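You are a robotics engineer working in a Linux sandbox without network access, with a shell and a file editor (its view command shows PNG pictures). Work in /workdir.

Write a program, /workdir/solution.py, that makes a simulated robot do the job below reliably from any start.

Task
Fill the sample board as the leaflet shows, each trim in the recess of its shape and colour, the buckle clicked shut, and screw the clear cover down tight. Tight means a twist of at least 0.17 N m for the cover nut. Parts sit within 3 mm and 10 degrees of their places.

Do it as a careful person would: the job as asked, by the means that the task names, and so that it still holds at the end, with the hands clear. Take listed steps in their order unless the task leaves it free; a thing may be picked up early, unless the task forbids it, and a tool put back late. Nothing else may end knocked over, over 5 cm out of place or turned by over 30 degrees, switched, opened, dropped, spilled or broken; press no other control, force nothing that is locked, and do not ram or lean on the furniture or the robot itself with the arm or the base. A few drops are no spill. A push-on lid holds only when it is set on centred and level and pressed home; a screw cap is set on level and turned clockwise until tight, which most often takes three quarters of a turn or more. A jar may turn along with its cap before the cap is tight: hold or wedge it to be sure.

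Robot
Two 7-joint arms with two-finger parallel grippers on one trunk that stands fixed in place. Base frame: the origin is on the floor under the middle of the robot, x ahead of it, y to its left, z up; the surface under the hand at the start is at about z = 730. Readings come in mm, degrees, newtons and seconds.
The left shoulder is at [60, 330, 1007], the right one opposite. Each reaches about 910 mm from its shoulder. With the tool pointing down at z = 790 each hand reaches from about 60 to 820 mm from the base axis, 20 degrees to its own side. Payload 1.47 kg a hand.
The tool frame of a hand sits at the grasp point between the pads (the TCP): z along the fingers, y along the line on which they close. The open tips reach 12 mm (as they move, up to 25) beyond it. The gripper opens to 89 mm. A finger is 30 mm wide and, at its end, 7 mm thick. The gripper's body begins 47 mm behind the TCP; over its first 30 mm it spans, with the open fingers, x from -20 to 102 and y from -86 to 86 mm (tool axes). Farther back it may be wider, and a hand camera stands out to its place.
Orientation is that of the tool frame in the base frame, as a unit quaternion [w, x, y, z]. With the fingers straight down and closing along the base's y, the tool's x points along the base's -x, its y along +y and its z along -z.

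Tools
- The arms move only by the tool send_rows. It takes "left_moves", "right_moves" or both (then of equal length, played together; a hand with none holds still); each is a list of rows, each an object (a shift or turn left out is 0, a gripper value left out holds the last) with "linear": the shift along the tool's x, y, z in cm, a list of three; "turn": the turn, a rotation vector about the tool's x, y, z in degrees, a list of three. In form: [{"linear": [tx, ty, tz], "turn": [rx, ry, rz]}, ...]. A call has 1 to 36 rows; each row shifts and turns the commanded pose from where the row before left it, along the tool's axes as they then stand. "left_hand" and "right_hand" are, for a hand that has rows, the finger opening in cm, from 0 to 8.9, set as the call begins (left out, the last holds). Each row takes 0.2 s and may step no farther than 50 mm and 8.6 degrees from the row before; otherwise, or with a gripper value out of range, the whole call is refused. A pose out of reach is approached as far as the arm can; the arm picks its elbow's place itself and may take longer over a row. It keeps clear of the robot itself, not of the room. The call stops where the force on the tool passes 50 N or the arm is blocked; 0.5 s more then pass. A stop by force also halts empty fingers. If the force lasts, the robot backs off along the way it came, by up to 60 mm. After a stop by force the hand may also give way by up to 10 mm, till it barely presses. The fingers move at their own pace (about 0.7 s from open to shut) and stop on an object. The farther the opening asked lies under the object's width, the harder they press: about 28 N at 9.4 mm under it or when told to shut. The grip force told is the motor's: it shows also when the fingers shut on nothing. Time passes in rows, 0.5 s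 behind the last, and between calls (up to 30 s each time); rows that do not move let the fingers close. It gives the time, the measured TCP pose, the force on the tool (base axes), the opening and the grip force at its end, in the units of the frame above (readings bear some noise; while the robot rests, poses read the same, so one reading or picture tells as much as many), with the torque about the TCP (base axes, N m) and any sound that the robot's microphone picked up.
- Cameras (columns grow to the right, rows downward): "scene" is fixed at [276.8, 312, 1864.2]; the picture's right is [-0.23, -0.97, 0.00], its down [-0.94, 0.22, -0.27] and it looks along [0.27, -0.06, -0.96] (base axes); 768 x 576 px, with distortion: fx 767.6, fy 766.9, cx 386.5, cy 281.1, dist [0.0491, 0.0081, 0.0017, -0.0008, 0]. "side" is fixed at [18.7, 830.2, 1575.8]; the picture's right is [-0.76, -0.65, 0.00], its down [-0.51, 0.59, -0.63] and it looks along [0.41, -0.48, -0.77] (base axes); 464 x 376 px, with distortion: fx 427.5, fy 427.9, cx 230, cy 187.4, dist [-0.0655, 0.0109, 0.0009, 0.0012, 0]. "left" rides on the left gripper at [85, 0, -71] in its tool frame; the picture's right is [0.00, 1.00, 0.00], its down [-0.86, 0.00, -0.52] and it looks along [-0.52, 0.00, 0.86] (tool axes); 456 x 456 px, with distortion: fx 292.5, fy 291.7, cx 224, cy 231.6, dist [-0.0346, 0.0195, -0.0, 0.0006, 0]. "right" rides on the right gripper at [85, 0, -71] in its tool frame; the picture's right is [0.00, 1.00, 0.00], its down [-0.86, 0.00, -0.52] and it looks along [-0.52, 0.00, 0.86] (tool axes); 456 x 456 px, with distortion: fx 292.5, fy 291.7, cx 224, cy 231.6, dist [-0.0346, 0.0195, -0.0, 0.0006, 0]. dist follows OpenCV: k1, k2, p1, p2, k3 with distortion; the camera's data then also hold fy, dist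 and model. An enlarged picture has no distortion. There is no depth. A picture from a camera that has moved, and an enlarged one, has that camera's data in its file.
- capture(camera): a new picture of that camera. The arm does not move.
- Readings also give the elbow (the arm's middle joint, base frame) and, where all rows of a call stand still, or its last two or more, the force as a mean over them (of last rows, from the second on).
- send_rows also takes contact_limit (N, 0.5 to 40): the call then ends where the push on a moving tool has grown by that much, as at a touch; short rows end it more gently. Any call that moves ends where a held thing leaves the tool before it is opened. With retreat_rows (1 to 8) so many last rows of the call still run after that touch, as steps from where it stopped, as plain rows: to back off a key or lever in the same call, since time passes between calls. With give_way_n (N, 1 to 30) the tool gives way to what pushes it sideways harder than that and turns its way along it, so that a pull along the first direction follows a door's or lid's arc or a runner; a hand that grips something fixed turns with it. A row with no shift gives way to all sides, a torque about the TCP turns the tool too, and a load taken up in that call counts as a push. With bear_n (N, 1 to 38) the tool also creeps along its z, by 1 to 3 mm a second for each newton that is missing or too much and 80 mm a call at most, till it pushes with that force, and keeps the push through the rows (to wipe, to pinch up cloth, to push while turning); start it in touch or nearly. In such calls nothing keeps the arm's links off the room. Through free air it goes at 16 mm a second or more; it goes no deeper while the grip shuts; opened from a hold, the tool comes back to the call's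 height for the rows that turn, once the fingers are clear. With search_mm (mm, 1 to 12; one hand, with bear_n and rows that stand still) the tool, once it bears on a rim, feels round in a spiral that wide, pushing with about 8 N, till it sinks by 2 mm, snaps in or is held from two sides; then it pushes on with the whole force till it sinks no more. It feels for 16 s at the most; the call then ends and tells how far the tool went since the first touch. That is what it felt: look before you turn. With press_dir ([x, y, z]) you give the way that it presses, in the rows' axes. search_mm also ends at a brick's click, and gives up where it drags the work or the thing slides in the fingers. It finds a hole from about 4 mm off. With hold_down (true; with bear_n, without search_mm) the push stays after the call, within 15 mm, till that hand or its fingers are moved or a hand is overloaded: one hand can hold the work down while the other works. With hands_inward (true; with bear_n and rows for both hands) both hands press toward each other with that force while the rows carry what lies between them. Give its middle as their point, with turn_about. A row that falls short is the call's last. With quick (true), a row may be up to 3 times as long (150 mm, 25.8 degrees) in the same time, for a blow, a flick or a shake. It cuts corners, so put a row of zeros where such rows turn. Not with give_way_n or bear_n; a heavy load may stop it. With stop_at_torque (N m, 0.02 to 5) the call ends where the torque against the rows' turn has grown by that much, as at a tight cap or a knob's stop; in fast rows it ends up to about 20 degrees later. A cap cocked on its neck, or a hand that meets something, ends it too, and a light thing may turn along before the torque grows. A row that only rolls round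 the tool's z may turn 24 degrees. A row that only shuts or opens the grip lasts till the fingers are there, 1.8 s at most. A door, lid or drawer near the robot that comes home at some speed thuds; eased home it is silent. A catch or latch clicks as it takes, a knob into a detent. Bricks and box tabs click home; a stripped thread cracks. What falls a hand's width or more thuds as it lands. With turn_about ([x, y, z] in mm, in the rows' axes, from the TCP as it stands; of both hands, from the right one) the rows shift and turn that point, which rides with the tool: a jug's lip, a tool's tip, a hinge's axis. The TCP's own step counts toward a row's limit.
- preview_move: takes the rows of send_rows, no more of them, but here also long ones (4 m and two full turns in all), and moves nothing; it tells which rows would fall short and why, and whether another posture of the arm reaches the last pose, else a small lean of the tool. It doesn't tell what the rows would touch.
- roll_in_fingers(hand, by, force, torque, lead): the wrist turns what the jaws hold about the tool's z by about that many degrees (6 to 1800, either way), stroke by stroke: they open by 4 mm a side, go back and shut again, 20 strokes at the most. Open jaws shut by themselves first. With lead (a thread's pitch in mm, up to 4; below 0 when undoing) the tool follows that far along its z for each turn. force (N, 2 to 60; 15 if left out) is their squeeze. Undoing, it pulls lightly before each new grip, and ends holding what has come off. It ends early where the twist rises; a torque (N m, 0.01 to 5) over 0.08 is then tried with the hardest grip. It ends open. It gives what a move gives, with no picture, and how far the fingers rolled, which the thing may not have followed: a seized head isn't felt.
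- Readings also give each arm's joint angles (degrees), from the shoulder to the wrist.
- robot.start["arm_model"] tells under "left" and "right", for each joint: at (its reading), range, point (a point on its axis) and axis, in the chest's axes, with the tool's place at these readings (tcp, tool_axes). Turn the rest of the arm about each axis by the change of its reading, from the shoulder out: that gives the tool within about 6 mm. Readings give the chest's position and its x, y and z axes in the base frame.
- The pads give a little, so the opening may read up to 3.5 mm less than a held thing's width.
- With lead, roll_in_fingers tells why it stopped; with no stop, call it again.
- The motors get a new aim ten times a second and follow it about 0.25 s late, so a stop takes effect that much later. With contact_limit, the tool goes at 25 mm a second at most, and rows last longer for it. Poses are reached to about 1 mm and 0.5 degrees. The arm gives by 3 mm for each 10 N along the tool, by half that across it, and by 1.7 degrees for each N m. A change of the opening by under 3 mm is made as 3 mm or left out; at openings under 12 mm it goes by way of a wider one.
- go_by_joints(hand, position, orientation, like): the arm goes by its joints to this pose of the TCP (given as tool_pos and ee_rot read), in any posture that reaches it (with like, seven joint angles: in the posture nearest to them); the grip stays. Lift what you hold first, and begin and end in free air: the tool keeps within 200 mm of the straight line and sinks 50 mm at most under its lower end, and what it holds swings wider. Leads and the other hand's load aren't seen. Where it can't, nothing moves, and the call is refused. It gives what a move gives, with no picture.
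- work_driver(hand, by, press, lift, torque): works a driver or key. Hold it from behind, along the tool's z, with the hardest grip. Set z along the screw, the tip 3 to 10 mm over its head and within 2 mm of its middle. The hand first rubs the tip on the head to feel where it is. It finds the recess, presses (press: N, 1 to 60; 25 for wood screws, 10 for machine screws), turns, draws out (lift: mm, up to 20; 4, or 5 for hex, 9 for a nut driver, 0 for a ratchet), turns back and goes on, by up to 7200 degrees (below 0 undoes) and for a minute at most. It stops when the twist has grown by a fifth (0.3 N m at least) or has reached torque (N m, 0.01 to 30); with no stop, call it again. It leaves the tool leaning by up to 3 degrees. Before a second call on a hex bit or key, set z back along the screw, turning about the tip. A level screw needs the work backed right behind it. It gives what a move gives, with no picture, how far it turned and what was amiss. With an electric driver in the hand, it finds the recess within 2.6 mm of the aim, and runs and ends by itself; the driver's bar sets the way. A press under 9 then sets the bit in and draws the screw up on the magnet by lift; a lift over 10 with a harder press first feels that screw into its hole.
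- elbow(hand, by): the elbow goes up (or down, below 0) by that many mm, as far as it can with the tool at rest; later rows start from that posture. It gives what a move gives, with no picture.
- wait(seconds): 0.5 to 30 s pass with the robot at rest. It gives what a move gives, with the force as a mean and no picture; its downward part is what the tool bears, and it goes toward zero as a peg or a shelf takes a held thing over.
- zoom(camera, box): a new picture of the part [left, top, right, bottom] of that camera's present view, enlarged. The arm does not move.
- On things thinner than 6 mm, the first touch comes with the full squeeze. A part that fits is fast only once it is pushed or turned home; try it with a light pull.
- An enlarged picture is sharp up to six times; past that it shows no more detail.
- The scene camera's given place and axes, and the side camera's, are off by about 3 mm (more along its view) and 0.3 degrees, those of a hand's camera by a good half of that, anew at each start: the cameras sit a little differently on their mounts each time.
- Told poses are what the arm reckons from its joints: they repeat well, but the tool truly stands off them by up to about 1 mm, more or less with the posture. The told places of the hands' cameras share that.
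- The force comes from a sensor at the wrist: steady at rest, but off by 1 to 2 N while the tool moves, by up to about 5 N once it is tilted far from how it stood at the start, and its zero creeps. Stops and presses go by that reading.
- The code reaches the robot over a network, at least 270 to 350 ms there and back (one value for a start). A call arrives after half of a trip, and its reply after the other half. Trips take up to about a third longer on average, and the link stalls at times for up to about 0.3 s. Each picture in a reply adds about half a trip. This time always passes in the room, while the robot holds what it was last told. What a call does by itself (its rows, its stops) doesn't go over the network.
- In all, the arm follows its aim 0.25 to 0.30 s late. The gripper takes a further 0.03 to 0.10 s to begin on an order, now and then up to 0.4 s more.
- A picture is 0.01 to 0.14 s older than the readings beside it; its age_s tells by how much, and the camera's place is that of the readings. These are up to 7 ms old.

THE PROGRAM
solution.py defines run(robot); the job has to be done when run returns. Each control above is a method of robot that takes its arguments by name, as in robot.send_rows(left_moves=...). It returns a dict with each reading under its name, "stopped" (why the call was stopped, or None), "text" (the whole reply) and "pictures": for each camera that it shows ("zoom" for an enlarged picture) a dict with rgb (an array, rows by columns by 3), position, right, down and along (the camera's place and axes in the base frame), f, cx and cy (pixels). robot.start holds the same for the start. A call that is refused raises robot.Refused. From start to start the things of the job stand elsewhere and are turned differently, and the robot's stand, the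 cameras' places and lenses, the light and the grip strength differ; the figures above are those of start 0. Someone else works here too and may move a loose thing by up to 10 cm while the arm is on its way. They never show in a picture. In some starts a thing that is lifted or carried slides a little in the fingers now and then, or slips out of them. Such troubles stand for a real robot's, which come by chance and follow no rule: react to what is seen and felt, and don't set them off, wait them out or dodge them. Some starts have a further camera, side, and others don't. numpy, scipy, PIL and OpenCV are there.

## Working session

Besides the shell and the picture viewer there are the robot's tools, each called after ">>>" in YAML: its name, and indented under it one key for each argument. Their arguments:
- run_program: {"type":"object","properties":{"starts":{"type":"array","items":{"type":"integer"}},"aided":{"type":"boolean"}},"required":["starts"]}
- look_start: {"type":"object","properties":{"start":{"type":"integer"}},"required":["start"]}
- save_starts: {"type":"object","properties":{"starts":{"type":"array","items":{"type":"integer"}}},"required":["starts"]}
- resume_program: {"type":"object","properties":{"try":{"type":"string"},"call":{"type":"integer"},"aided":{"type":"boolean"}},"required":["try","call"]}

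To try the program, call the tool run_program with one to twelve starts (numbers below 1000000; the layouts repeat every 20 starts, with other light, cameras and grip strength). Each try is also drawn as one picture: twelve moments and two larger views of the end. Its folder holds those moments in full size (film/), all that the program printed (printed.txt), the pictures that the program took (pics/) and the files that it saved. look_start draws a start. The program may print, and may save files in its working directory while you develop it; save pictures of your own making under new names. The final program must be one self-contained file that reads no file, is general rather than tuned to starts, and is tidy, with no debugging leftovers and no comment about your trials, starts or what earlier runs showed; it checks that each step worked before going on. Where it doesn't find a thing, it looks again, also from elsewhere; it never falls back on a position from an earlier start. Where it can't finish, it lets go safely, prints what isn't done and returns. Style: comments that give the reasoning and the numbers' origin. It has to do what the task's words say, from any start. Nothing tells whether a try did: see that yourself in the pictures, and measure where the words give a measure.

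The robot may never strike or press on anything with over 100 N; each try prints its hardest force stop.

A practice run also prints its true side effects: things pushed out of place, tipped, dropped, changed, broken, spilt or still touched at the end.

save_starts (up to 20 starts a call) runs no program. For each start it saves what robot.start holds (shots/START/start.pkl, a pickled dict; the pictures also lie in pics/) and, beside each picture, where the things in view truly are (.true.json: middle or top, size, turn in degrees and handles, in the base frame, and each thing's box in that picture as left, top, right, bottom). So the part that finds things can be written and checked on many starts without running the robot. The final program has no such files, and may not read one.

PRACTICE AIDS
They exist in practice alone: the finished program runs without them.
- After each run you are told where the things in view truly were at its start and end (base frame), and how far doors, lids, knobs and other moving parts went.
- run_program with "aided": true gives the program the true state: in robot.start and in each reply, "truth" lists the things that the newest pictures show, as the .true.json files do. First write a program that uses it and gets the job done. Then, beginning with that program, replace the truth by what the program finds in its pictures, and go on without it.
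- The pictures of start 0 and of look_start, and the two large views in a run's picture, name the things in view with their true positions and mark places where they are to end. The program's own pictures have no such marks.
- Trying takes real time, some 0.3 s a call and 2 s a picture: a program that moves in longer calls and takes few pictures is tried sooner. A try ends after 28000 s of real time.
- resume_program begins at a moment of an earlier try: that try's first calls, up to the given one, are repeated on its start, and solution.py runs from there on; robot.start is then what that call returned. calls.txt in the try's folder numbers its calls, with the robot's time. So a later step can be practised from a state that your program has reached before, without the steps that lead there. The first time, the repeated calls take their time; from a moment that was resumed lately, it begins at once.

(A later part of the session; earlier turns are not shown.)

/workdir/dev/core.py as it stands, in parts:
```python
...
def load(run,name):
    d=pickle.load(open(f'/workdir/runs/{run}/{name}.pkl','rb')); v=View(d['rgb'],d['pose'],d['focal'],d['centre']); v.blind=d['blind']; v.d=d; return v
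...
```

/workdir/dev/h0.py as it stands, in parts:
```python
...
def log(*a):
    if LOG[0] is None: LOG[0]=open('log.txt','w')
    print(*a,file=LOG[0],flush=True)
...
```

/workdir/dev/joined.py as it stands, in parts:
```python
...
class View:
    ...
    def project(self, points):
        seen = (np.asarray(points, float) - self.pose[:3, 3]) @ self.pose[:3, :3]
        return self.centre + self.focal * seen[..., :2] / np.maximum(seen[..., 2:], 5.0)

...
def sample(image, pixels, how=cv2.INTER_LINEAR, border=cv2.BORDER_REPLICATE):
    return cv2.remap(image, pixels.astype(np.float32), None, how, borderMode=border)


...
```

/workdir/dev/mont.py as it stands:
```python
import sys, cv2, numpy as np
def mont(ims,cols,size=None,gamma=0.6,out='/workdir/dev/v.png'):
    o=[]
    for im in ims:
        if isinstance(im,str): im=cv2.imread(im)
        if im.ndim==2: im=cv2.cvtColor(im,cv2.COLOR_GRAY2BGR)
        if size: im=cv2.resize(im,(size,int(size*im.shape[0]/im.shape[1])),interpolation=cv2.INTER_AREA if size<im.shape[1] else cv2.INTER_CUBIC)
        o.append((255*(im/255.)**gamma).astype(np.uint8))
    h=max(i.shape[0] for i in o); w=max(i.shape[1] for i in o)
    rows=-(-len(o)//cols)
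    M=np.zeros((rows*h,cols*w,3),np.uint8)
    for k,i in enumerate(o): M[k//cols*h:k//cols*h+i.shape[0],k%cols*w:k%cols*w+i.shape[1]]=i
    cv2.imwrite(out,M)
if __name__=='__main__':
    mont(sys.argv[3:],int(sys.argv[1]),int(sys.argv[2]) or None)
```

>>> run_program:
  starts: [21,24,25,26,27,33,34,35,37,38]
  aided: true

```text
start 21: the program ran to its end; ended at 71 s after 39 calls; force stops 0; side effects: none; picture: runs/018_start21/film.png
truly, at the start (base frame, mm): sample rope lock middle [226.0, -8.0, 736.0], turned 114.0 degrees; sample rope lock middle [346.0, -264.0, 736.0], turned 96.0 degrees; sample rope lock middle [316.0, -168.0, 736.0], turned -29.0 degrees; sample rope lock middle [262.0, -337.0, 736.0], turned -152.0 degrees; sample rope lock middle [299.0, -57.0, 736.0], turned 68.0 degrees; narrow ladder buckle middle [417.0, -152.0, 753.0], turned -87.0 degrees; medium ladder buckle middle [420.0, -212.0, 753.0], turned -87.0 degrees; wide ladder buckle middle [412.0, -77.0, 753.0], turned -87.0 degrees; narrow strap ring middle [476.0, -63.0, 752.0], turned -87.0 degrees; medium strap ring middle [485.0, -208.0, 752.0], turned -87.0 degrees; wide strap ring middle [481.0, -133.0, 752.0], turned -87.0 degrees; barrel toggle middle [252.0, -137.0, 743.0], turned -36.0 degrees; barrel toggle middle [322.0, -27.0, 743.0], turned -14.0 degrees; barrel toggle middle [316.0, -239.0, 743.0], turned -150.0 degrees; buckle socket middle [244.0, -168.0, 737.0], turned 7.0 degrees; board cover middle [379.0, 447.0, 743.0], turned 3.0 degrees
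truly, at the end (base frame, mm): sample rope lock middle [226.0, -8.0, 736.0], turned 114.0 degrees; sample rope lock middle [346.0, -264.0, 736.0], turned 96.0 degrees; sample rope lock middle [316.0, -168.0, 736.0], turned -29.0 degrees; sample rope lock middle [262.0, -337.0, 736.0], turned -152.0 degrees; sample rope lock middle [299.0, -57.0, 736.0], turned 68.0 degrees; narrow ladder buckle middle [417.0, -152.0, 753.0], turned -87.0 degrees; medium ladder buckle middle [420.0, -212.0, 753.0], turned -87.0 degrees; wide ladder buckle middle [412.0, -77.0, 753.0], turned -87.0 degrees; narrow strap ring middle [476.0, -63.0, 752.0], turned -87.0 degrees; medium strap ring middle [485.0, -208.0, 752.0], turned -87.0 degrees; wide strap ring middle [481.0, -133.0, 752.0], turned -87.0 degrees; barrel toggle middle [252.0, -137.0, 743.0], turned -36.0 degrees; barrel toggle middle [322.0, -27.0, 743.0], turned -14.0 degrees; barrel toggle middle [316.0, -239.0, 743.0], turned -150.0 degrees; buckle socket middle [244.0, -168.0, 737.0], turned 7.0 degrees; board cover middle [379.0, 447.0, 743.0], turned 3.0 degrees

start 24: the program ran to its end; ended at 73 s after 39 calls; force stops 0; side effects: none; picture: runs/018_start24/film.png
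truly, at the start (base frame, mm): sample rope lock middle [402.0, 140.0, 736.0], turned -158.0 degrees; sample rope lock middle [759.0, -118.0, 736.0], turned 90.0 degrees; sample rope lock middle [398.0, -37.0, 736.0], turned -20.0 degrees; sample rope lock middle [375.0, 33.0, 736.0], turned 88.0 degrees; sample rope lock middle [540.0, -222.0, 736.0], turned 86.0 degrees; narrow ladder buckle middle [545.0, -50.0, 753.0], turned -90.0 degrees; medium ladder buckle middle [545.0, -110.0, 753.0], turned -90.0 degrees; wide ladder buckle middle [545.0, 25.0, 753.0], turned -90.0 degrees; narrow strap ring middle [610.0, 35.0, 752.0], turned -90.0 degrees; medium strap ring middle [610.0, -110.0, 752.0], turned -90.0 degrees; wide strap ring middle [610.0, -35.0, 752.0], turned -90.0 degrees; barrel toggle middle [465.0, 32.0, 743.0], turned -106.0 degrees; barrel toggle middle [390.0, 83.0, 743.0], turned 50.0 degrees; barrel toggle middle [496.0, -79.0, 743.0], turned -99.0 degrees; buckle socket middle [420.0, -154.0, 737.0], turned 16.0 degrees; board cover middle [584.0, 568.0, 743.0], turned 1.0 degrees
truly, at the end (base frame, mm): sample rope lock middle [402.0, 140.0, 736.0], turned -158.0 degrees; sample rope lock middle [759.0, -118.0, 736.0], turned 90.0 degrees; sample rope lock middle [398.0, -37.0, 736.0], turned -20.0 degrees; sample rope lock middle [375.0, 33.0, 736.0], turned 88.0 degrees; sample rope lock middle [540.0, -222.0, 736.0], turned 86.0 degrees; narrow ladder buckle middle [545.0, -50.0, 753.0], turned -90.0 degrees; medium ladder buckle middle [545.0, -110.0, 753.0], turned -90.0 degrees; wide ladder buckle middle [545.0, 25.0, 753.0], turned -90.0 degrees; narrow strap ring middle [610.0, 35.0, 752.0], turned -90.0 degrees; medium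 strap ring middle [610.0, -110.0, 752.0], turned -90.0 degrees; wide strap ring middle [610.0, -35.0, 752.0], turned -90.0 degrees; barrel toggle middle [465.0, 32.0, 743.0], turned -106.0 degrees; barrel toggle middle [390.0, 83.0, 743.0], turned 50.0 degrees; barrel toggle middle [496.0, -79.0, 743.0], turned -99.0 degrees; buckle socket middle [420.0, -154.0, 737.0], turned 16.0 degrees; board cover middle [584.0, 568.0, 743.0], turned 1.0 degrees

start 25: the program ran to its end; ended at 79 s after 40 calls; force stops 0; side effects: none; picture: runs/018_start25/film.png
truly, at the start (base frame, mm): sample rope lock middle [361.0, -44.0, 736.0], turned -135.0 degrees; sample rope lock middle [326.0, 63.0, 736.0], turned -172.0 degrees; sample rope lock middle [367.0, -134.0, 736.0], turned 176.0 degrees; sample rope lock middle [347.0, -328.0, 736.0], turned 75.0 degrees; sample rope lock middle [598.0, -341.0, 736.0], turned -168.0 degrees; narrow ladder buckle middle [476.0, -148.0, 753.0], turned -89.0 degrees; medium ladder buckle middle [477.0, -208.0, 753.0], turned -89.0 degrees; wide ladder buckle middle [476.0, -73.0, 753.0], turned -89.0 degrees; narrow strap ring middle [541.0, -62.0, 752.0], turned -89.0 degrees; medium strap ring middle [542.0, -207.0, 752.0], turned -89.0 degrees; wide strap ring middle [541.0, -132.0, 752.0], turned -89.0 degrees; barrel toggle middle [672.0, 177.0, 743.0], turned 80.0 degrees; barrel toggle middle [678.0, 98.0, 743.0], turned 117.0 degrees; barrel toggle middle [679.0, -237.0, 743.0], turned 79.0 degrees; buckle socket middle [334.0, -211.0, 737.0], turned 1.0 degrees; board cover middle [486.0, 461.0, 743.0], turned -15.0 degrees
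truly, at the end (base frame, mm): sample rope lock middle [361.0, -44.0, 736.0], turned -135.0 degrees; sample rope lock middle [326.0, 63.0, 736.0], turned -172.0 degrees; sample rope lock middle [367.0, -134.0, 736.0], turned 176.0 degrees; sample rope lock middle [347.0, -328.0, 736.0], turned 75.0 degrees; sample rope lock middle [598.0, -341.0, 736.0], turned -168.0 degrees; narrow ladder buckle middle [476.0, -148.0, 753.0], turned -89.0 degrees; medium ladder buckle middle [477.0, -208.0, 753.0], turned -89.0 degrees; wide ladder buckle middle [476.0, -73.0, 753.0], turned -89.0 degrees; narrow strap ring middle [541.0, -62.0, 752.0], turned -89.0 degrees; medium strap ring middle [542.0, -207.0, 752.0], turned -89.0 degrees; wide strap ring middle [541.0, -132.0, 752.0], turned -89.0 degrees; barrel toggle middle [672.0, 177.0, 743.0], turned 80.0 degrees; barrel toggle middle [678.0, 98.0, 743.0], turned 117.0 degrees; barrel toggle middle [679.0, -237.0, 743.0], turned 79.0 degrees; buckle socket middle [334.0, -211.0, 737.0], turned 1.0 degrees; board cover middle [486.0, 461.0, 743.0], turned -15.0 degrees

start 26: the program ran to its end; ended at 72 s after 39 calls; force stops 0; side effects: none; picture: runs/018_start26/film.png
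truly, at the start (base frame, mm): sample rope lock middle [339.0, -37.0, 736.0], turned 124.0 degrees; sample rope lock middle [362.0, -398.0, 736.0], turned -85.0 degrees; sample rope lock middle [393.0, -133.0, 736.0], turned -89.0 degrees; sample rope lock middle [444.0, -255.0, 736.0], turned -104.0 degrees; sample rope lock middle [523.0, -359.0, 736.0], turned -11.0 degrees; narrow ladder buckle middle [531.0, -198.0, 753.0], turned -89.0 degrees; medium ladder buckle middle [531.0, -258.0, 753.0], turned -89.0 degrees; wide ladder buckle middle [530.0, -123.0, 753.0], turned -89.0 degrees; narrow strap ring middle [594.0, -113.0, 752.0], turned -89.0 degrees; medium strap ring middle [596.0, -258.0, 752.0], turned -89.0 degrees; wide strap ring middle [595.0, -183.0, 752.0], turned -89.0 degrees; barrel toggle middle [331.0, -245.0, 757.0], turned -143.0 degrees; barrel toggle middle [304.0, -119.0, 743.0], turned 79.0 degrees; barrel toggle middle [670.0, -159.0, 755.0], turned 40.0 degrees; buckle socket middle [325.0, -230.0, 737.0], turned -8.0 degrees; board cover middle [552.0, 429.0, 743.0], turned 0.0 degrees
truly, at the end (base frame, mm): sample rope lock middle [339.0, -37.0, 736.0], turned 124.0 degrees; sample rope lock middle [362.0, -398.0, 736.0], turned -85.0 degrees; sample rope lock middle [393.0, -133.0, 736.0], turned -89.0 degrees; sample rope lock middle [444.0, -255.0, 736.0], turned -104.0 degrees; sample rope lock middle [523.0, -359.0, 736.0], turned -11.0 degrees; narrow ladder buckle middle [531.0, -198.0, 753.0], turned -89.0 degrees; medium ladder buckle middle [531.0, -258.0, 753.0], turned -89.0 degrees; wide ladder buckle middle [530.0, -123.0, 753.0], turned -89.0 degrees; narrow strap ring middle [594.0, -113.0, 752.0],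 turned -89.0 degrees; medium strap ring middle [596.0, -258.0, 752.0], turned -89.0 degrees; wide strap ring middle [595.0, -183.0, 752.0], turned -89.0 degrees; barrel toggle middle [331.0, -245.0, 757.0], turned -143.0 degrees; barrel toggle middle [304.0, -119.0, 743.0], turned 79.0 degrees; barrel toggle middle [670.0, -159.0, 755.0], turned 40.0 degrees; buckle socket middle [325.0, -230.0, 737.0], turned -8.0 degrees; board cover middle [552.0, 429.0, 743.0], turned 0.0 degrees

start 27: the program ran to its end; ended at 67 s after 35 calls; force stops 0; side effects: none; picture: runs/018_start27/film.png
truly, at the start (base frame, mm): sample rope lock middle [396.0, -33.0, 736.0], turned 30.0 degrees; sample rope lock middle [389.0, -217.0, 736.0], turned -79.0 degrees; sample rope lock middle [623.0, -250.0, 736.0], turned 176.0 degrees; sample rope lock middle [759.0, -58.0, 736.0], turned -76.0 degrees; sample rope lock middle [466.0, -126.0, 736.0], turned -34.0 degrees; narrow ladder buckle middle [545.0, -50.0, 753.0], turned -90.0 degrees; medium ladder buckle middle [545.0, -110.0, 753.0], turned -90.0 degrees; wide ladder buckle middle [545.0, 25.0, 753.0], turned -90.0 degrees; narrow strap ring middle [610.0, 35.0, 752.0], turned -90.0 degrees; medium strap ring middle [610.0, -110.0, 752.0], turned -90.0 degrees; wide strap ring middle [610.0, -35.0, 752.0], turned -90.0 degrees; barrel toggle middle [722.0, -14.0, 738.0], turned 111.0 degrees; barrel toggle middle [392.0, 153.0, 743.0], turned 178.0 degrees; barrel toggle middle [717.0, 279.0, 743.0], turned 10.0 degrees; buckle socket middle [384.0, -132.0, 737.0], turned -7.0 degrees; board cover middle [528.0, 563.0, 743.0], turned -4.0 degrees
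truly, at the end (base frame, mm): sample rope lock middle [396.0, -33.0, 736.0], turned 30.0 degrees; sample rope lock middle [389.0, -217.0, 736.0], turned -79.0 degrees; sample rope lock middle [623.0, -250.0, 736.0], turned 176.0 degrees; sample rope lock middle [759.0, -58.0, 736.0], turned -76.0 degrees; sample rope lock middle [466.0, -126.0, 736.0], turned -34.0 degrees; narrow ladder buckle middle [545.0, -50.0, 753.0], turned -90.0 degrees; medium ladder buckle middle [545.0, -110.0, 753.0], turned -90.0 degrees; wide ladder buckle middle [545.0, 25.0, 753.0], turned -90.0 degrees; narrow strap ring middle [610.0, 35.0, 752.0], turned -90.0 degrees; medium strap ring middle [610.0, -110.0, 752.0], turned -90.0 degrees; wide strap ring middle [610.0, -35.0, 752.0], turned -90.0 degrees; barrel toggle middle [722.0, -14.0, 738.0], turned 111.0 degrees; barrel toggle middle [392.0, 153.0, 743.0], turned 178.0 degrees; barrel toggle middle [717.0, 279.0, 743.0], turned 10.0 degrees; buckle socket middle [384.0, -132.0, 737.0], turned -7.0 degrees; board cover middle [528.0, 563.0, 743.0], turned -4.0 degrees

start 33: the program ran to its end; ended at 64 s after 35 calls; force stops 0; side effects: none; picture: runs/018_start33/film.png
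truly, at the start (base frame, mm): sample rope lock middle [326.0, -139.0, 736.0], turned -145.0 degrees; sample rope lock middle [257.0, 43.0, 736.0], turned -75.0 degrees; sample rope lock middle [387.0, 105.0, 736.0], turned -100.0 degrees; sample rope lock middle [362.0, -63.0, 736.0], turned 44.0 degrees; sample rope lock middle [673.0, -75.0, 736.0], turned 6.0 degrees; narrow ladder buckle middle [463.0, -6.0, 753.0], turned -85.0 degrees; medium ladder buckle middle [467.0, -66.0, 753.0], turned -85.0 degrees; wide ladder buckle middle [456.0, 68.0, 753.0], turned -85.0 degrees; narrow strap ring middle [520.0, 83.0, 752.0], turned -85.0 degrees; medium strap ring middle [532.0, -61.0, 752.0], turned -85.0 degrees; wide strap ring middle [526.0, 14.0, 752.0], turned -85.0 degrees; barrel toggle middle [351.0, -61.0, 754.0], turned -57.0 degrees; barrel toggle middle [356.0, 51.0, 743.0], turned -172.0 degrees; barrel toggle middle [713.0, -76.0, 743.0], turned -63.0 degrees; buckle socket middle [365.0, 19.0, 737.0], turned -11.0 degrees; board cover middle [406.0, 594.0, 743.0], turned 6.0 degrees
truly, at the end (base frame, mm): sample rope lock middle [326.0, -139.0, 736.0], turned -145.0 degrees; sample rope lock middle [257.0, 43.0, 736.0], turned -75.0 degrees; sample rope lock middle [387.0, 105.0, 736.0], turned -100.0 degrees; sample rope lock middle [362.0, -63.0, 736.0], turned 44.0 degrees; sample rope lock middle [673.0, -75.0, 736.0], turned 6.0 degrees; narrow ladder buckle middle [463.0, -6.0, 753.0], turned -85.0 degrees; medium ladder buckle middle [467.0, -66.0, 753.0], turned -85.0 degrees; wide ladder buckle middle [456.0, 68.0, 753.0], turned -85.0 degrees; narrow strap ring middle [520.0, 83.0, 752.0], turned -85.0 degrees; medium strap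 ring middle [532.0, -61.0, 752.0], turned -85.0 degrees; wide strap ring middle [526.0, 14.0, 752.0], turned -85.0 degrees; barrel toggle middle [351.0, -61.0, 754.0], turned -57.0 degrees; barrel toggle middle [356.0, 51.0, 743.0], turned -172.0 degrees; barrel toggle middle [713.0, -76.0, 743.0], turned -63.0 degrees; buckle socket middle [365.0, 19.0, 737.0], turned -11.0 degrees; board cover middle [406.0, 594.0, 743.0], turned 6.0 degrees

start 34: the program ran to its end; ended at 71 s after 39 calls; force stops 0; side effects: none; picture: runs/018_start34/film.png
truly, at the start (base frame, mm): sample rope lock middle [312.0, -343.0, 736.0], turned 113.0 degrees; sample rope lock middle [262.0, 50.0, 736.0], turned 153.0 degrees; sample rope lock middle [378.0, -57.0, 736.0], turned -42.0 degrees; sample rope lock middle [284.0, -136.0, 736.0], turned -24.0 degrees; sample rope lock middle [472.0, -311.0, 736.0], turned -36.0 degrees; narrow ladder buckle middle [457.0, -147.0, 753.0], turned -92.0 degrees; medium ladder buckle middle [455.0, -207.0, 753.0], turned -92.0 degrees; wide ladder buckle middle [460.0, -72.0, 753.0], turned -92.0 degrees; narrow strap ring middle [525.0, -64.0, 752.0], turned -92.0 degrees; medium strap ring middle [520.0, -209.0, 752.0], turned -92.0 degrees; wide strap ring middle [523.0, -134.0, 752.0], turned -92.0 degrees; barrel toggle middle [647.0, -233.0, 743.0], turned 105.0 degrees; barrel toggle middle [316.0, 126.0, 743.0], turned -24.0 degrees; barrel toggle middle [400.0, -269.0, 737.0], turned 115.0 degrees; buckle socket middle [311.0, -201.0, 737.0], turned 2.0 degrees; board cover middle [459.0, 458.0, 743.0], turned -14.0 degrees
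truly, at the end (base frame, mm): sample rope lock middle [312.0, -343.0, 736.0], turned 113.0 degrees; sample rope lock middle [262.0, 50.0, 736.0], turned 153.0 degrees; sample rope lock middle [378.0, -57.0, 736.0], turned -42.0 degrees; sample rope lock middle [284.0, -136.0, 736.0], turned -24.0 degrees; sample rope lock middle [472.0, -311.0, 736.0], turned -36.0 degrees; narrow ladder buckle middle [457.0, -147.0, 753.0], turned -92.0 degrees; medium ladder buckle middle [455.0, -207.0, 753.0], turned -92.0 degrees; wide ladder buckle middle [460.0, -72.0, 753.0], turned -92.0 degrees; narrow strap ring middle [525.0, -64.0, 752.0], turned -92.0 degrees; medium strap ring middle [520.0, -209.0, 752.0], turned -92.0 degrees; wide strap ring middle [523.0, -134.0, 752.0], turned -92.0 degrees; barrel toggle middle [647.0, -233.0, 743.0], turned 105.0 degrees; barrel toggle middle [316.0, 126.0, 743.0], turned -24.0 degrees; barrel toggle middle [400.0, -269.0, 737.0], turned 115.0 degrees; buckle socket middle [311.0, -201.0, 737.0], turned 2.0 degrees; board cover middle [459.0, 458.0, 743.0], turned -14.0 degrees

start 35: the program ran to its end; ended at 70 s after 39 calls; force stops 0; side effects: none; picture: runs/018_start35/film.png
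truly, at the start (base frame, mm): sample rope lock middle [322.0, 101.0, 736.0], turned -75.0 degrees; sample rope lock middle [443.0, -285.0, 736.0], turned 173.0 degrees; sample rope lock middle [804.0, -116.0, 736.0], turned 84.0 degrees; sample rope lock middle [367.0, 207.0, 736.0], turned 65.0 degrees; sample rope lock middle [336.0, -69.0, 736.0], turned 164.0 degrees; narrow ladder buckle middle [495.0, -100.0, 753.0], turned -90.0 degrees; medium ladder buckle middle [495.0, -160.0, 753.0], turned -90.0 degrees; wide ladder buckle middle [495.0, -25.0, 753.0], turned -90.0 degrees; narrow strap ring middle [560.0, -15.0, 752.0], turned -90.0 degrees; medium strap ring middle [560.0, -160.0, 752.0], turned -90.0 degrees; wide strap ring middle [560.0, -85.0, 752.0], turned -90.0 degrees; barrel toggle middle [665.0, -41.0, 743.0], turned -117.0 degrees; barrel toggle middle [461.0, -290.0, 754.0], turned -78.0 degrees; barrel toggle middle [355.0, 103.0, 743.0], turned 153.0 degrees; buckle socket middle [379.0, -188.0, 737.0], turned 18.0 degrees; board cover middle [455.0, 555.0, 743.0], turned -110.0 degrees
truly, at the end (base frame, mm): sample rope lock middle [322.0, 101.0, 736.0], turned -75.0 degrees; sample rope lock middle [443.0, -285.0, 736.0], turned 173.0 degrees; sample rope lock middle [804.0, -116.0, 736.0], turned 84.0 degrees; sample rope lock middle [367.0, 207.0, 736.0], turned 65.0 degrees; sample rope lock middle [336.0, -69.0, 736.0], turned 164.0 degrees; narrow ladder buckle middle [495.0, -100.0, 753.0], turned -90.0 degrees; medium ladder buckle middle [495.0, -160.0, 753.0], turned -90.0 degrees; wide ladder buckle middle [495.0, -25.0, 753.0], turned -90.0 degrees; narrow strap ring middle [560.0, -15.0, 752.0], turned -90.0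 degrees; medium strap ring middle [560.0, -160.0, 752.0], turned -90.0 degrees; wide strap ring middle [560.0, -85.0, 752.0], turned -90.0 degrees; barrel toggle middle [665.0, -41.0, 743.0], turned -117.0 degrees; barrel toggle middle [461.0, -290.0, 754.0], turned -78.0 degrees; barrel toggle middle [355.0, 103.0, 743.0], turned 153.0 degrees; buckle socket middle [379.0, -188.0, 737.0], turned 18.0 degrees; board cover middle [455.0, 555.0, 743.0], turned -110.0 degrees

start 37: the program ran to its end; ended at 73 s after 39 calls; force stops 0; side effects: none; picture: runs/018_start37/film.png
truly, at the start (base frame, mm): sample rope lock middle [401.0, 318.0, 736.0], turned -146.0 degrees; sample rope lock middle [550.0, -283.0, 736.0], turned -2.0 degrees; sample rope lock middle [405.0, -286.0, 736.0], turned -69.0 degrees; sample rope lock middle [469.0, -52.0, 736.0], turned -137.0 degrees; sample rope lock middle [381.0, -28.0, 736.0], turned 88.0 degrees; narrow ladder buckle middle [545.0, -100.0, 753.0], turned -90.0 degrees; medium ladder buckle middle [545.0, -160.0, 753.0], turned -90.0 degrees; wide ladder buckle middle [545.0, -25.0, 753.0], turned -90.0 degrees; narrow strap ring middle [610.0, -15.0, 752.0], turned -90.0 degrees; medium strap ring middle [610.0, -160.0, 752.0], turned -90.0 degrees; wide strap ring middle [610.0, -85.0, 752.0], turned -90.0 degrees; barrel toggle middle [715.0, 270.0, 756.0], turned -59.0 degrees; barrel toggle middle [441.0, -148.0, 743.0], turned 80.0 degrees; barrel toggle middle [711.0, 162.0, 743.0], turned 50.0 degrees; buckle socket middle [373.0, -188.0, 737.0], turned 21.0 degrees; board cover middle [526.0, 533.0, 742.0], turned -29.0 degrees
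truly, at the end (base frame, mm): sample rope lock middle [401.0, 318.0, 736.0], turned -146.0 degrees; sample rope lock middle [550.0, -283.0, 736.0], turned -2.0 degrees; sample rope lock middle [405.0, -286.0, 736.0], turned -69.0 degrees; sample rope lock middle [469.0, -52.0, 736.0], turned -137.0 degrees; sample rope lock middle [381.0, -28.0, 736.0], turned 88.0 degrees; narrow ladder buckle middle [545.0, -100.0, 753.0], turned -90.0 degrees; medium ladder buckle middle [545.0, -160.0, 753.0], turned -90.0 degrees; wide ladder buckle middle [545.0, -25.0, 753.0], turned -90.0 degrees; narrow strap ring middle [610.0, -15.0, 752.0], turned -90.0 degrees; medium strap ring middle [610.0, -160.0, 752.0], turned -90.0 degrees; wide strap ring middle [610.0, -85.0, 752.0], turned -90.0 degrees; barrel toggle middle [715.0, 270.0, 756.0], turned -59.0 degrees; barrel toggle middle [441.0, -148.0, 743.0], turned 80.0 degrees; barrel toggle middle [711.0, 162.0, 743.0], turned 50.0 degrees; buckle socket middle [373.0, -188.0, 737.0], turned 21.0 degrees; board cover middle [526.0, 533.0, 742.0], turned -29.0 degrees

start 38: the program ran to its end; ended at 71 s after 39 calls; force stops 0; side effects: none; picture: runs/018_start38/film.png
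truly, at the start (base frame, mm): sample rope lock middle [243.0, 197.0, 736.0], turned 7.0 degrees; sample rope lock middle [234.0, 72.0, 736.0], turned 140.0 degrees; sample rope lock middle [235.0, -236.0, 736.0], turned 50.0 degrees; sample rope lock middle [315.0, -77.0, 736.0], turned 63.0 degrees; sample rope lock middle [351.0, -255.0, 736.0], turned -29.0 degrees; narrow ladder buckle middle [395.0, -50.0, 753.0], turned -90.0 degrees; medium ladder buckle middle [395.0, -110.0, 753.0], turned -90.0 degrees; wide ladder buckle middle [395.0, 25.0, 753.0], turned -90.0 degrees; narrow strap ring middle [460.0, 35.0, 752.0], turned -90.0 degrees; medium strap ring middle [460.0, -110.0, 752.0], turned -90.0 degrees; wide strap ring middle [460.0, -35.0, 752.0], turned -90.0 degrees; barrel toggle middle [576.0, -86.0, 743.0], turned -140.0 degrees; barrel toggle middle [310.0, 64.0, 743.0], turned -145.0 degrees; barrel toggle middle [298.0, -110.0, 743.0], turned 76.0 degrees; buckle socket middle [239.0, -110.0, 737.0], turned 7.0 degrees; board cover middle [377.0, 565.0, 743.0], turned -2.0 degrees
truly, at the end (base frame, mm): sample rope lock middle [243.0, 197.0, 736.0], turned 7.0 degrees; sample rope lock middle [234.0, 72.0, 736.0], turned 140.0 degrees; sample rope lock middle [235.0, -236.0, 736.0], turned 50.0 degrees; sample rope lock middle [315.0, -77.0, 736.0], turned 63.0 degrees; sample rope lock middle [351.0, -255.0, 736.0], turned -29.0 degrees; narrow ladder buckle middle [395.0, -50.0, 753.0], turned -90.0 degrees; medium ladder buckle middle [395.0, -110.0, 753.0], turned -90.0 degrees; wide ladder buckle middle [395.0, 25.0, 753.0], turned -90.0 degrees; narrow strap ring middle [460.0, 35.0, 752.0], turned -90.0 degrees; medium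 strap ring middle [460.0, -110.0, 752.0], turned -90.0 degrees; wide strap ring middle [460.0, -35.0, 752.0], turned -90.0 degrees; barrel toggle middle [576.0, -86.0, 743.0], turned -140.0 degrees; barrel toggle middle [310.0, 64.0, 743.0], turned -145.0 degrees; barrel toggle middle [298.0, -110.0, 743.0], turned 76.0 degrees; buckle socket middle [239.0, -110.0, 737.0], turned 7.0 degrees; board cover middle [377.0, 565.0, 743.0], turned -2.0 degrees
```

```bash
cd /workdir/dev && cat > c1.py <<'EOF'
from core import *
def tones(rgb):
    l=np.log(rgb.astype(np.float32)+4); return l-l[...,1:2]*np.float32((1,0,1))
def ref(rgb):
    t=tones(cv2.GaussianBlur(rgb,(0,0),1.5))[::3,::3].reshape(-1,3); g=-(t[:,0]+t[:,2])/2; m=g>.11; return np.median(t[m],0),m.mean()
for R in sorted(glob.glob('/workdir/runs/018*'))[:6]:
    i=int(R.split('start')[1]); s=pickle.load(open(f'/workdir/shots/{i}/start.pkl','rb')); r=R.split('/')[-1]
    for cam,n in (('scene','scene'),('left','left0'),('right','right0')):
        a=ref(s['pictures'][cam]['rgb']); o=[ref(load(r,n).rgb)[0]-a[0]]
        for f in sorted(glob.glob(R+'/toggle*_0.pkl')):
            v=load(r,f.split('/')[-1][:-4])
            if v.d['side']==cam: o.append(ref(v.rgb)[0]-a[0])
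        print(i,cam,a[0],round(a[1],2),*o)
A={c:[] for c in ('scene','left','right')}
for i in range(40):
    s=pickle.load(open(f'/workdir/shots/{i}/start.pkl','rb'))
    for c in A: a=ref(s['pictures'][c]['rgb']); A[c].append([*a[0],-(a[0][0]+a[0][2])/2,a[1]])
for c in A: print(c,np.min(A[c],0),np.max(A[c],0))
EOF
python3 c1.py
```

```text
21 scene [-0.5   4.44  0.09] 0.32 [-0.01 -0.01  0.  ]
21 left [-0.41  4.28  0.09] 0.28 [-0.06 -0.07  0.  ]
21 right [-0.46  4.32  0.05] 0.53 [ 0.01 -0.07  0.  ] [ 0.04 -0.01  0.  ] [ 0.02 -0.04  0.01] [ 0.03 -0.11  0.  ]
24 scene [-0.39  4.52  0.02] 0.31 [-0.03  0.09  0.  ]
24 left [-0.43  4.55  0.04] 0.5 [-0.03 -0.01  0.01] [-0.05  0.02  0.01] [-0.05  0.01  0.02]
24 right [-0.44  4.6   0.01] 0.61 [ 0.   -0.01  0.01] [0.04 0.06 0.01]
25 scene [-0.41  4.22  0.03] 0.3 [-0.02  0.12  0.  ]
25 left [-0.38  4.42  0.02] 0.43 [-0.02 -0.01 -0.  ] [-0.01 -0.1  -0.02] [-0.03 -0.01 -0.01]
25 right [-0.45  4.38  0.01] 0.59 [ 0.03  0.06 -0.01] [ 0.03  0.02 -0.  ]
26 scene [-0.47  4.3   0.05] 0.26 [ 0.    0.21 -0.  ]
26 left [-0.4   4.25  0.  ] 0.45 [ 0.01  0.18 -0.01]
26 right [-0.48  4.29  0.03] 0.55 [ 0.04  0.14 -0.  ] [0.03 0.14 0.01] [0.04 0.25 0.  ] [ 0.04  0.01 -0.03]
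27 scene [-0.44  4.28  0.01] 0.28 [-0.02  0.25 -0.  ]
27 left [-0.35  4.53 -0.04] 0.46 [-0.03  0.09  0.  ] [-0.02  0.23  0.  ] [ 0.02  0.14 -0.02]
27 right [-0.49  4.28  0.03] 0.58 [ 0.03  0.12 -0.01]
33 scene [-0.42  4.28 -0.01] 0.28 [0.   0.18 0.  ]
33 left [-0.39  4.38  0.  ] 0.34 [-0.03  0.18  0.  ] [-0.03  0.2   0.01]
33 right [-0.47  4.34  0.01] 0.67 [ 0.01  0.23 -0.  ] [ 0.03  0.18 -0.  ]
scene [-0.5   4.09 -0.01  0.16  0.22] [-0.36  4.53  0.09  0.24  0.49]
left [-0.57  4.13 -0.04  0.16  0.23] [-0.35  4.6   0.13  0.22  0.52]
right [-0.54  4.01 -0.02  0.17  0.52] [-0.33  4.62  0.08  0.23  0.67]
```

```bash
cd /workdir/dev && cat > c2.py <<'EOF'
from core import *
def tones(rgb):
    l=np.log(rgb.astype(np.float32)+4); return l-l[...,1:2]*np.float32((1,0,1))
def ref(rgb):
    t=tones(cv2.GaussianBlur(rgb,(0,0),1.5))[::3,::3].reshape(-1,3); g=-(t[:,0]+t[:,2])/2; m=(g>.11)&(g<.33); return np.median(t[m],0)
P={'table':(0,-.1,0),'wood':(.5,-.3,-.25),'white':(.2,.47,.17),'board':(.3,.2,.02),'red':(1.38,-1,.12),'yellow':(.45,0,-1.0),'green':(-.45,-.3,-.39),'blue':(-.3,-.5,.68),'black':(.18,-.95,.18),'purple':(.49,-.6,.72),'pink':(.68,-.1,.28),'orange':(.85,-.25,-.54)}
C=np.array([(90,120,90),(60,110,150),(255,255,255),(170,180,190),(0,0,255),(0,255,255),(0,200,0),(255,80,0),(0,0,0),(200,0,130),(200,150,255),(0,130,255)],np.uint8)
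def lab(rgb,r): return np.argmin([(((tones(rgb)-r-p)*(1,.25,1))**2).sum(-1) for p in P.values()],0)
ims=[]
for i in (26,37):
    v=load(f'018_start{i}','scene'); g=np.stack([*np.meshgrid(np.arange(950,150,-1.),np.arange(850,-500,-1.),indexing='ij'),np.full((800,1350),10)],-1)
    o=sample(v.smooth,v.project(g),border=cv2.BORDER_CONSTANT); ims+=[(255*(o/255)**.7).astype(np.uint8)[:,:,::-1],C[lab(o,ref(v.rgb))]]
mont(ims,2,1000,1)
EOF
python3 c2.py
```

```text
(no output)
```

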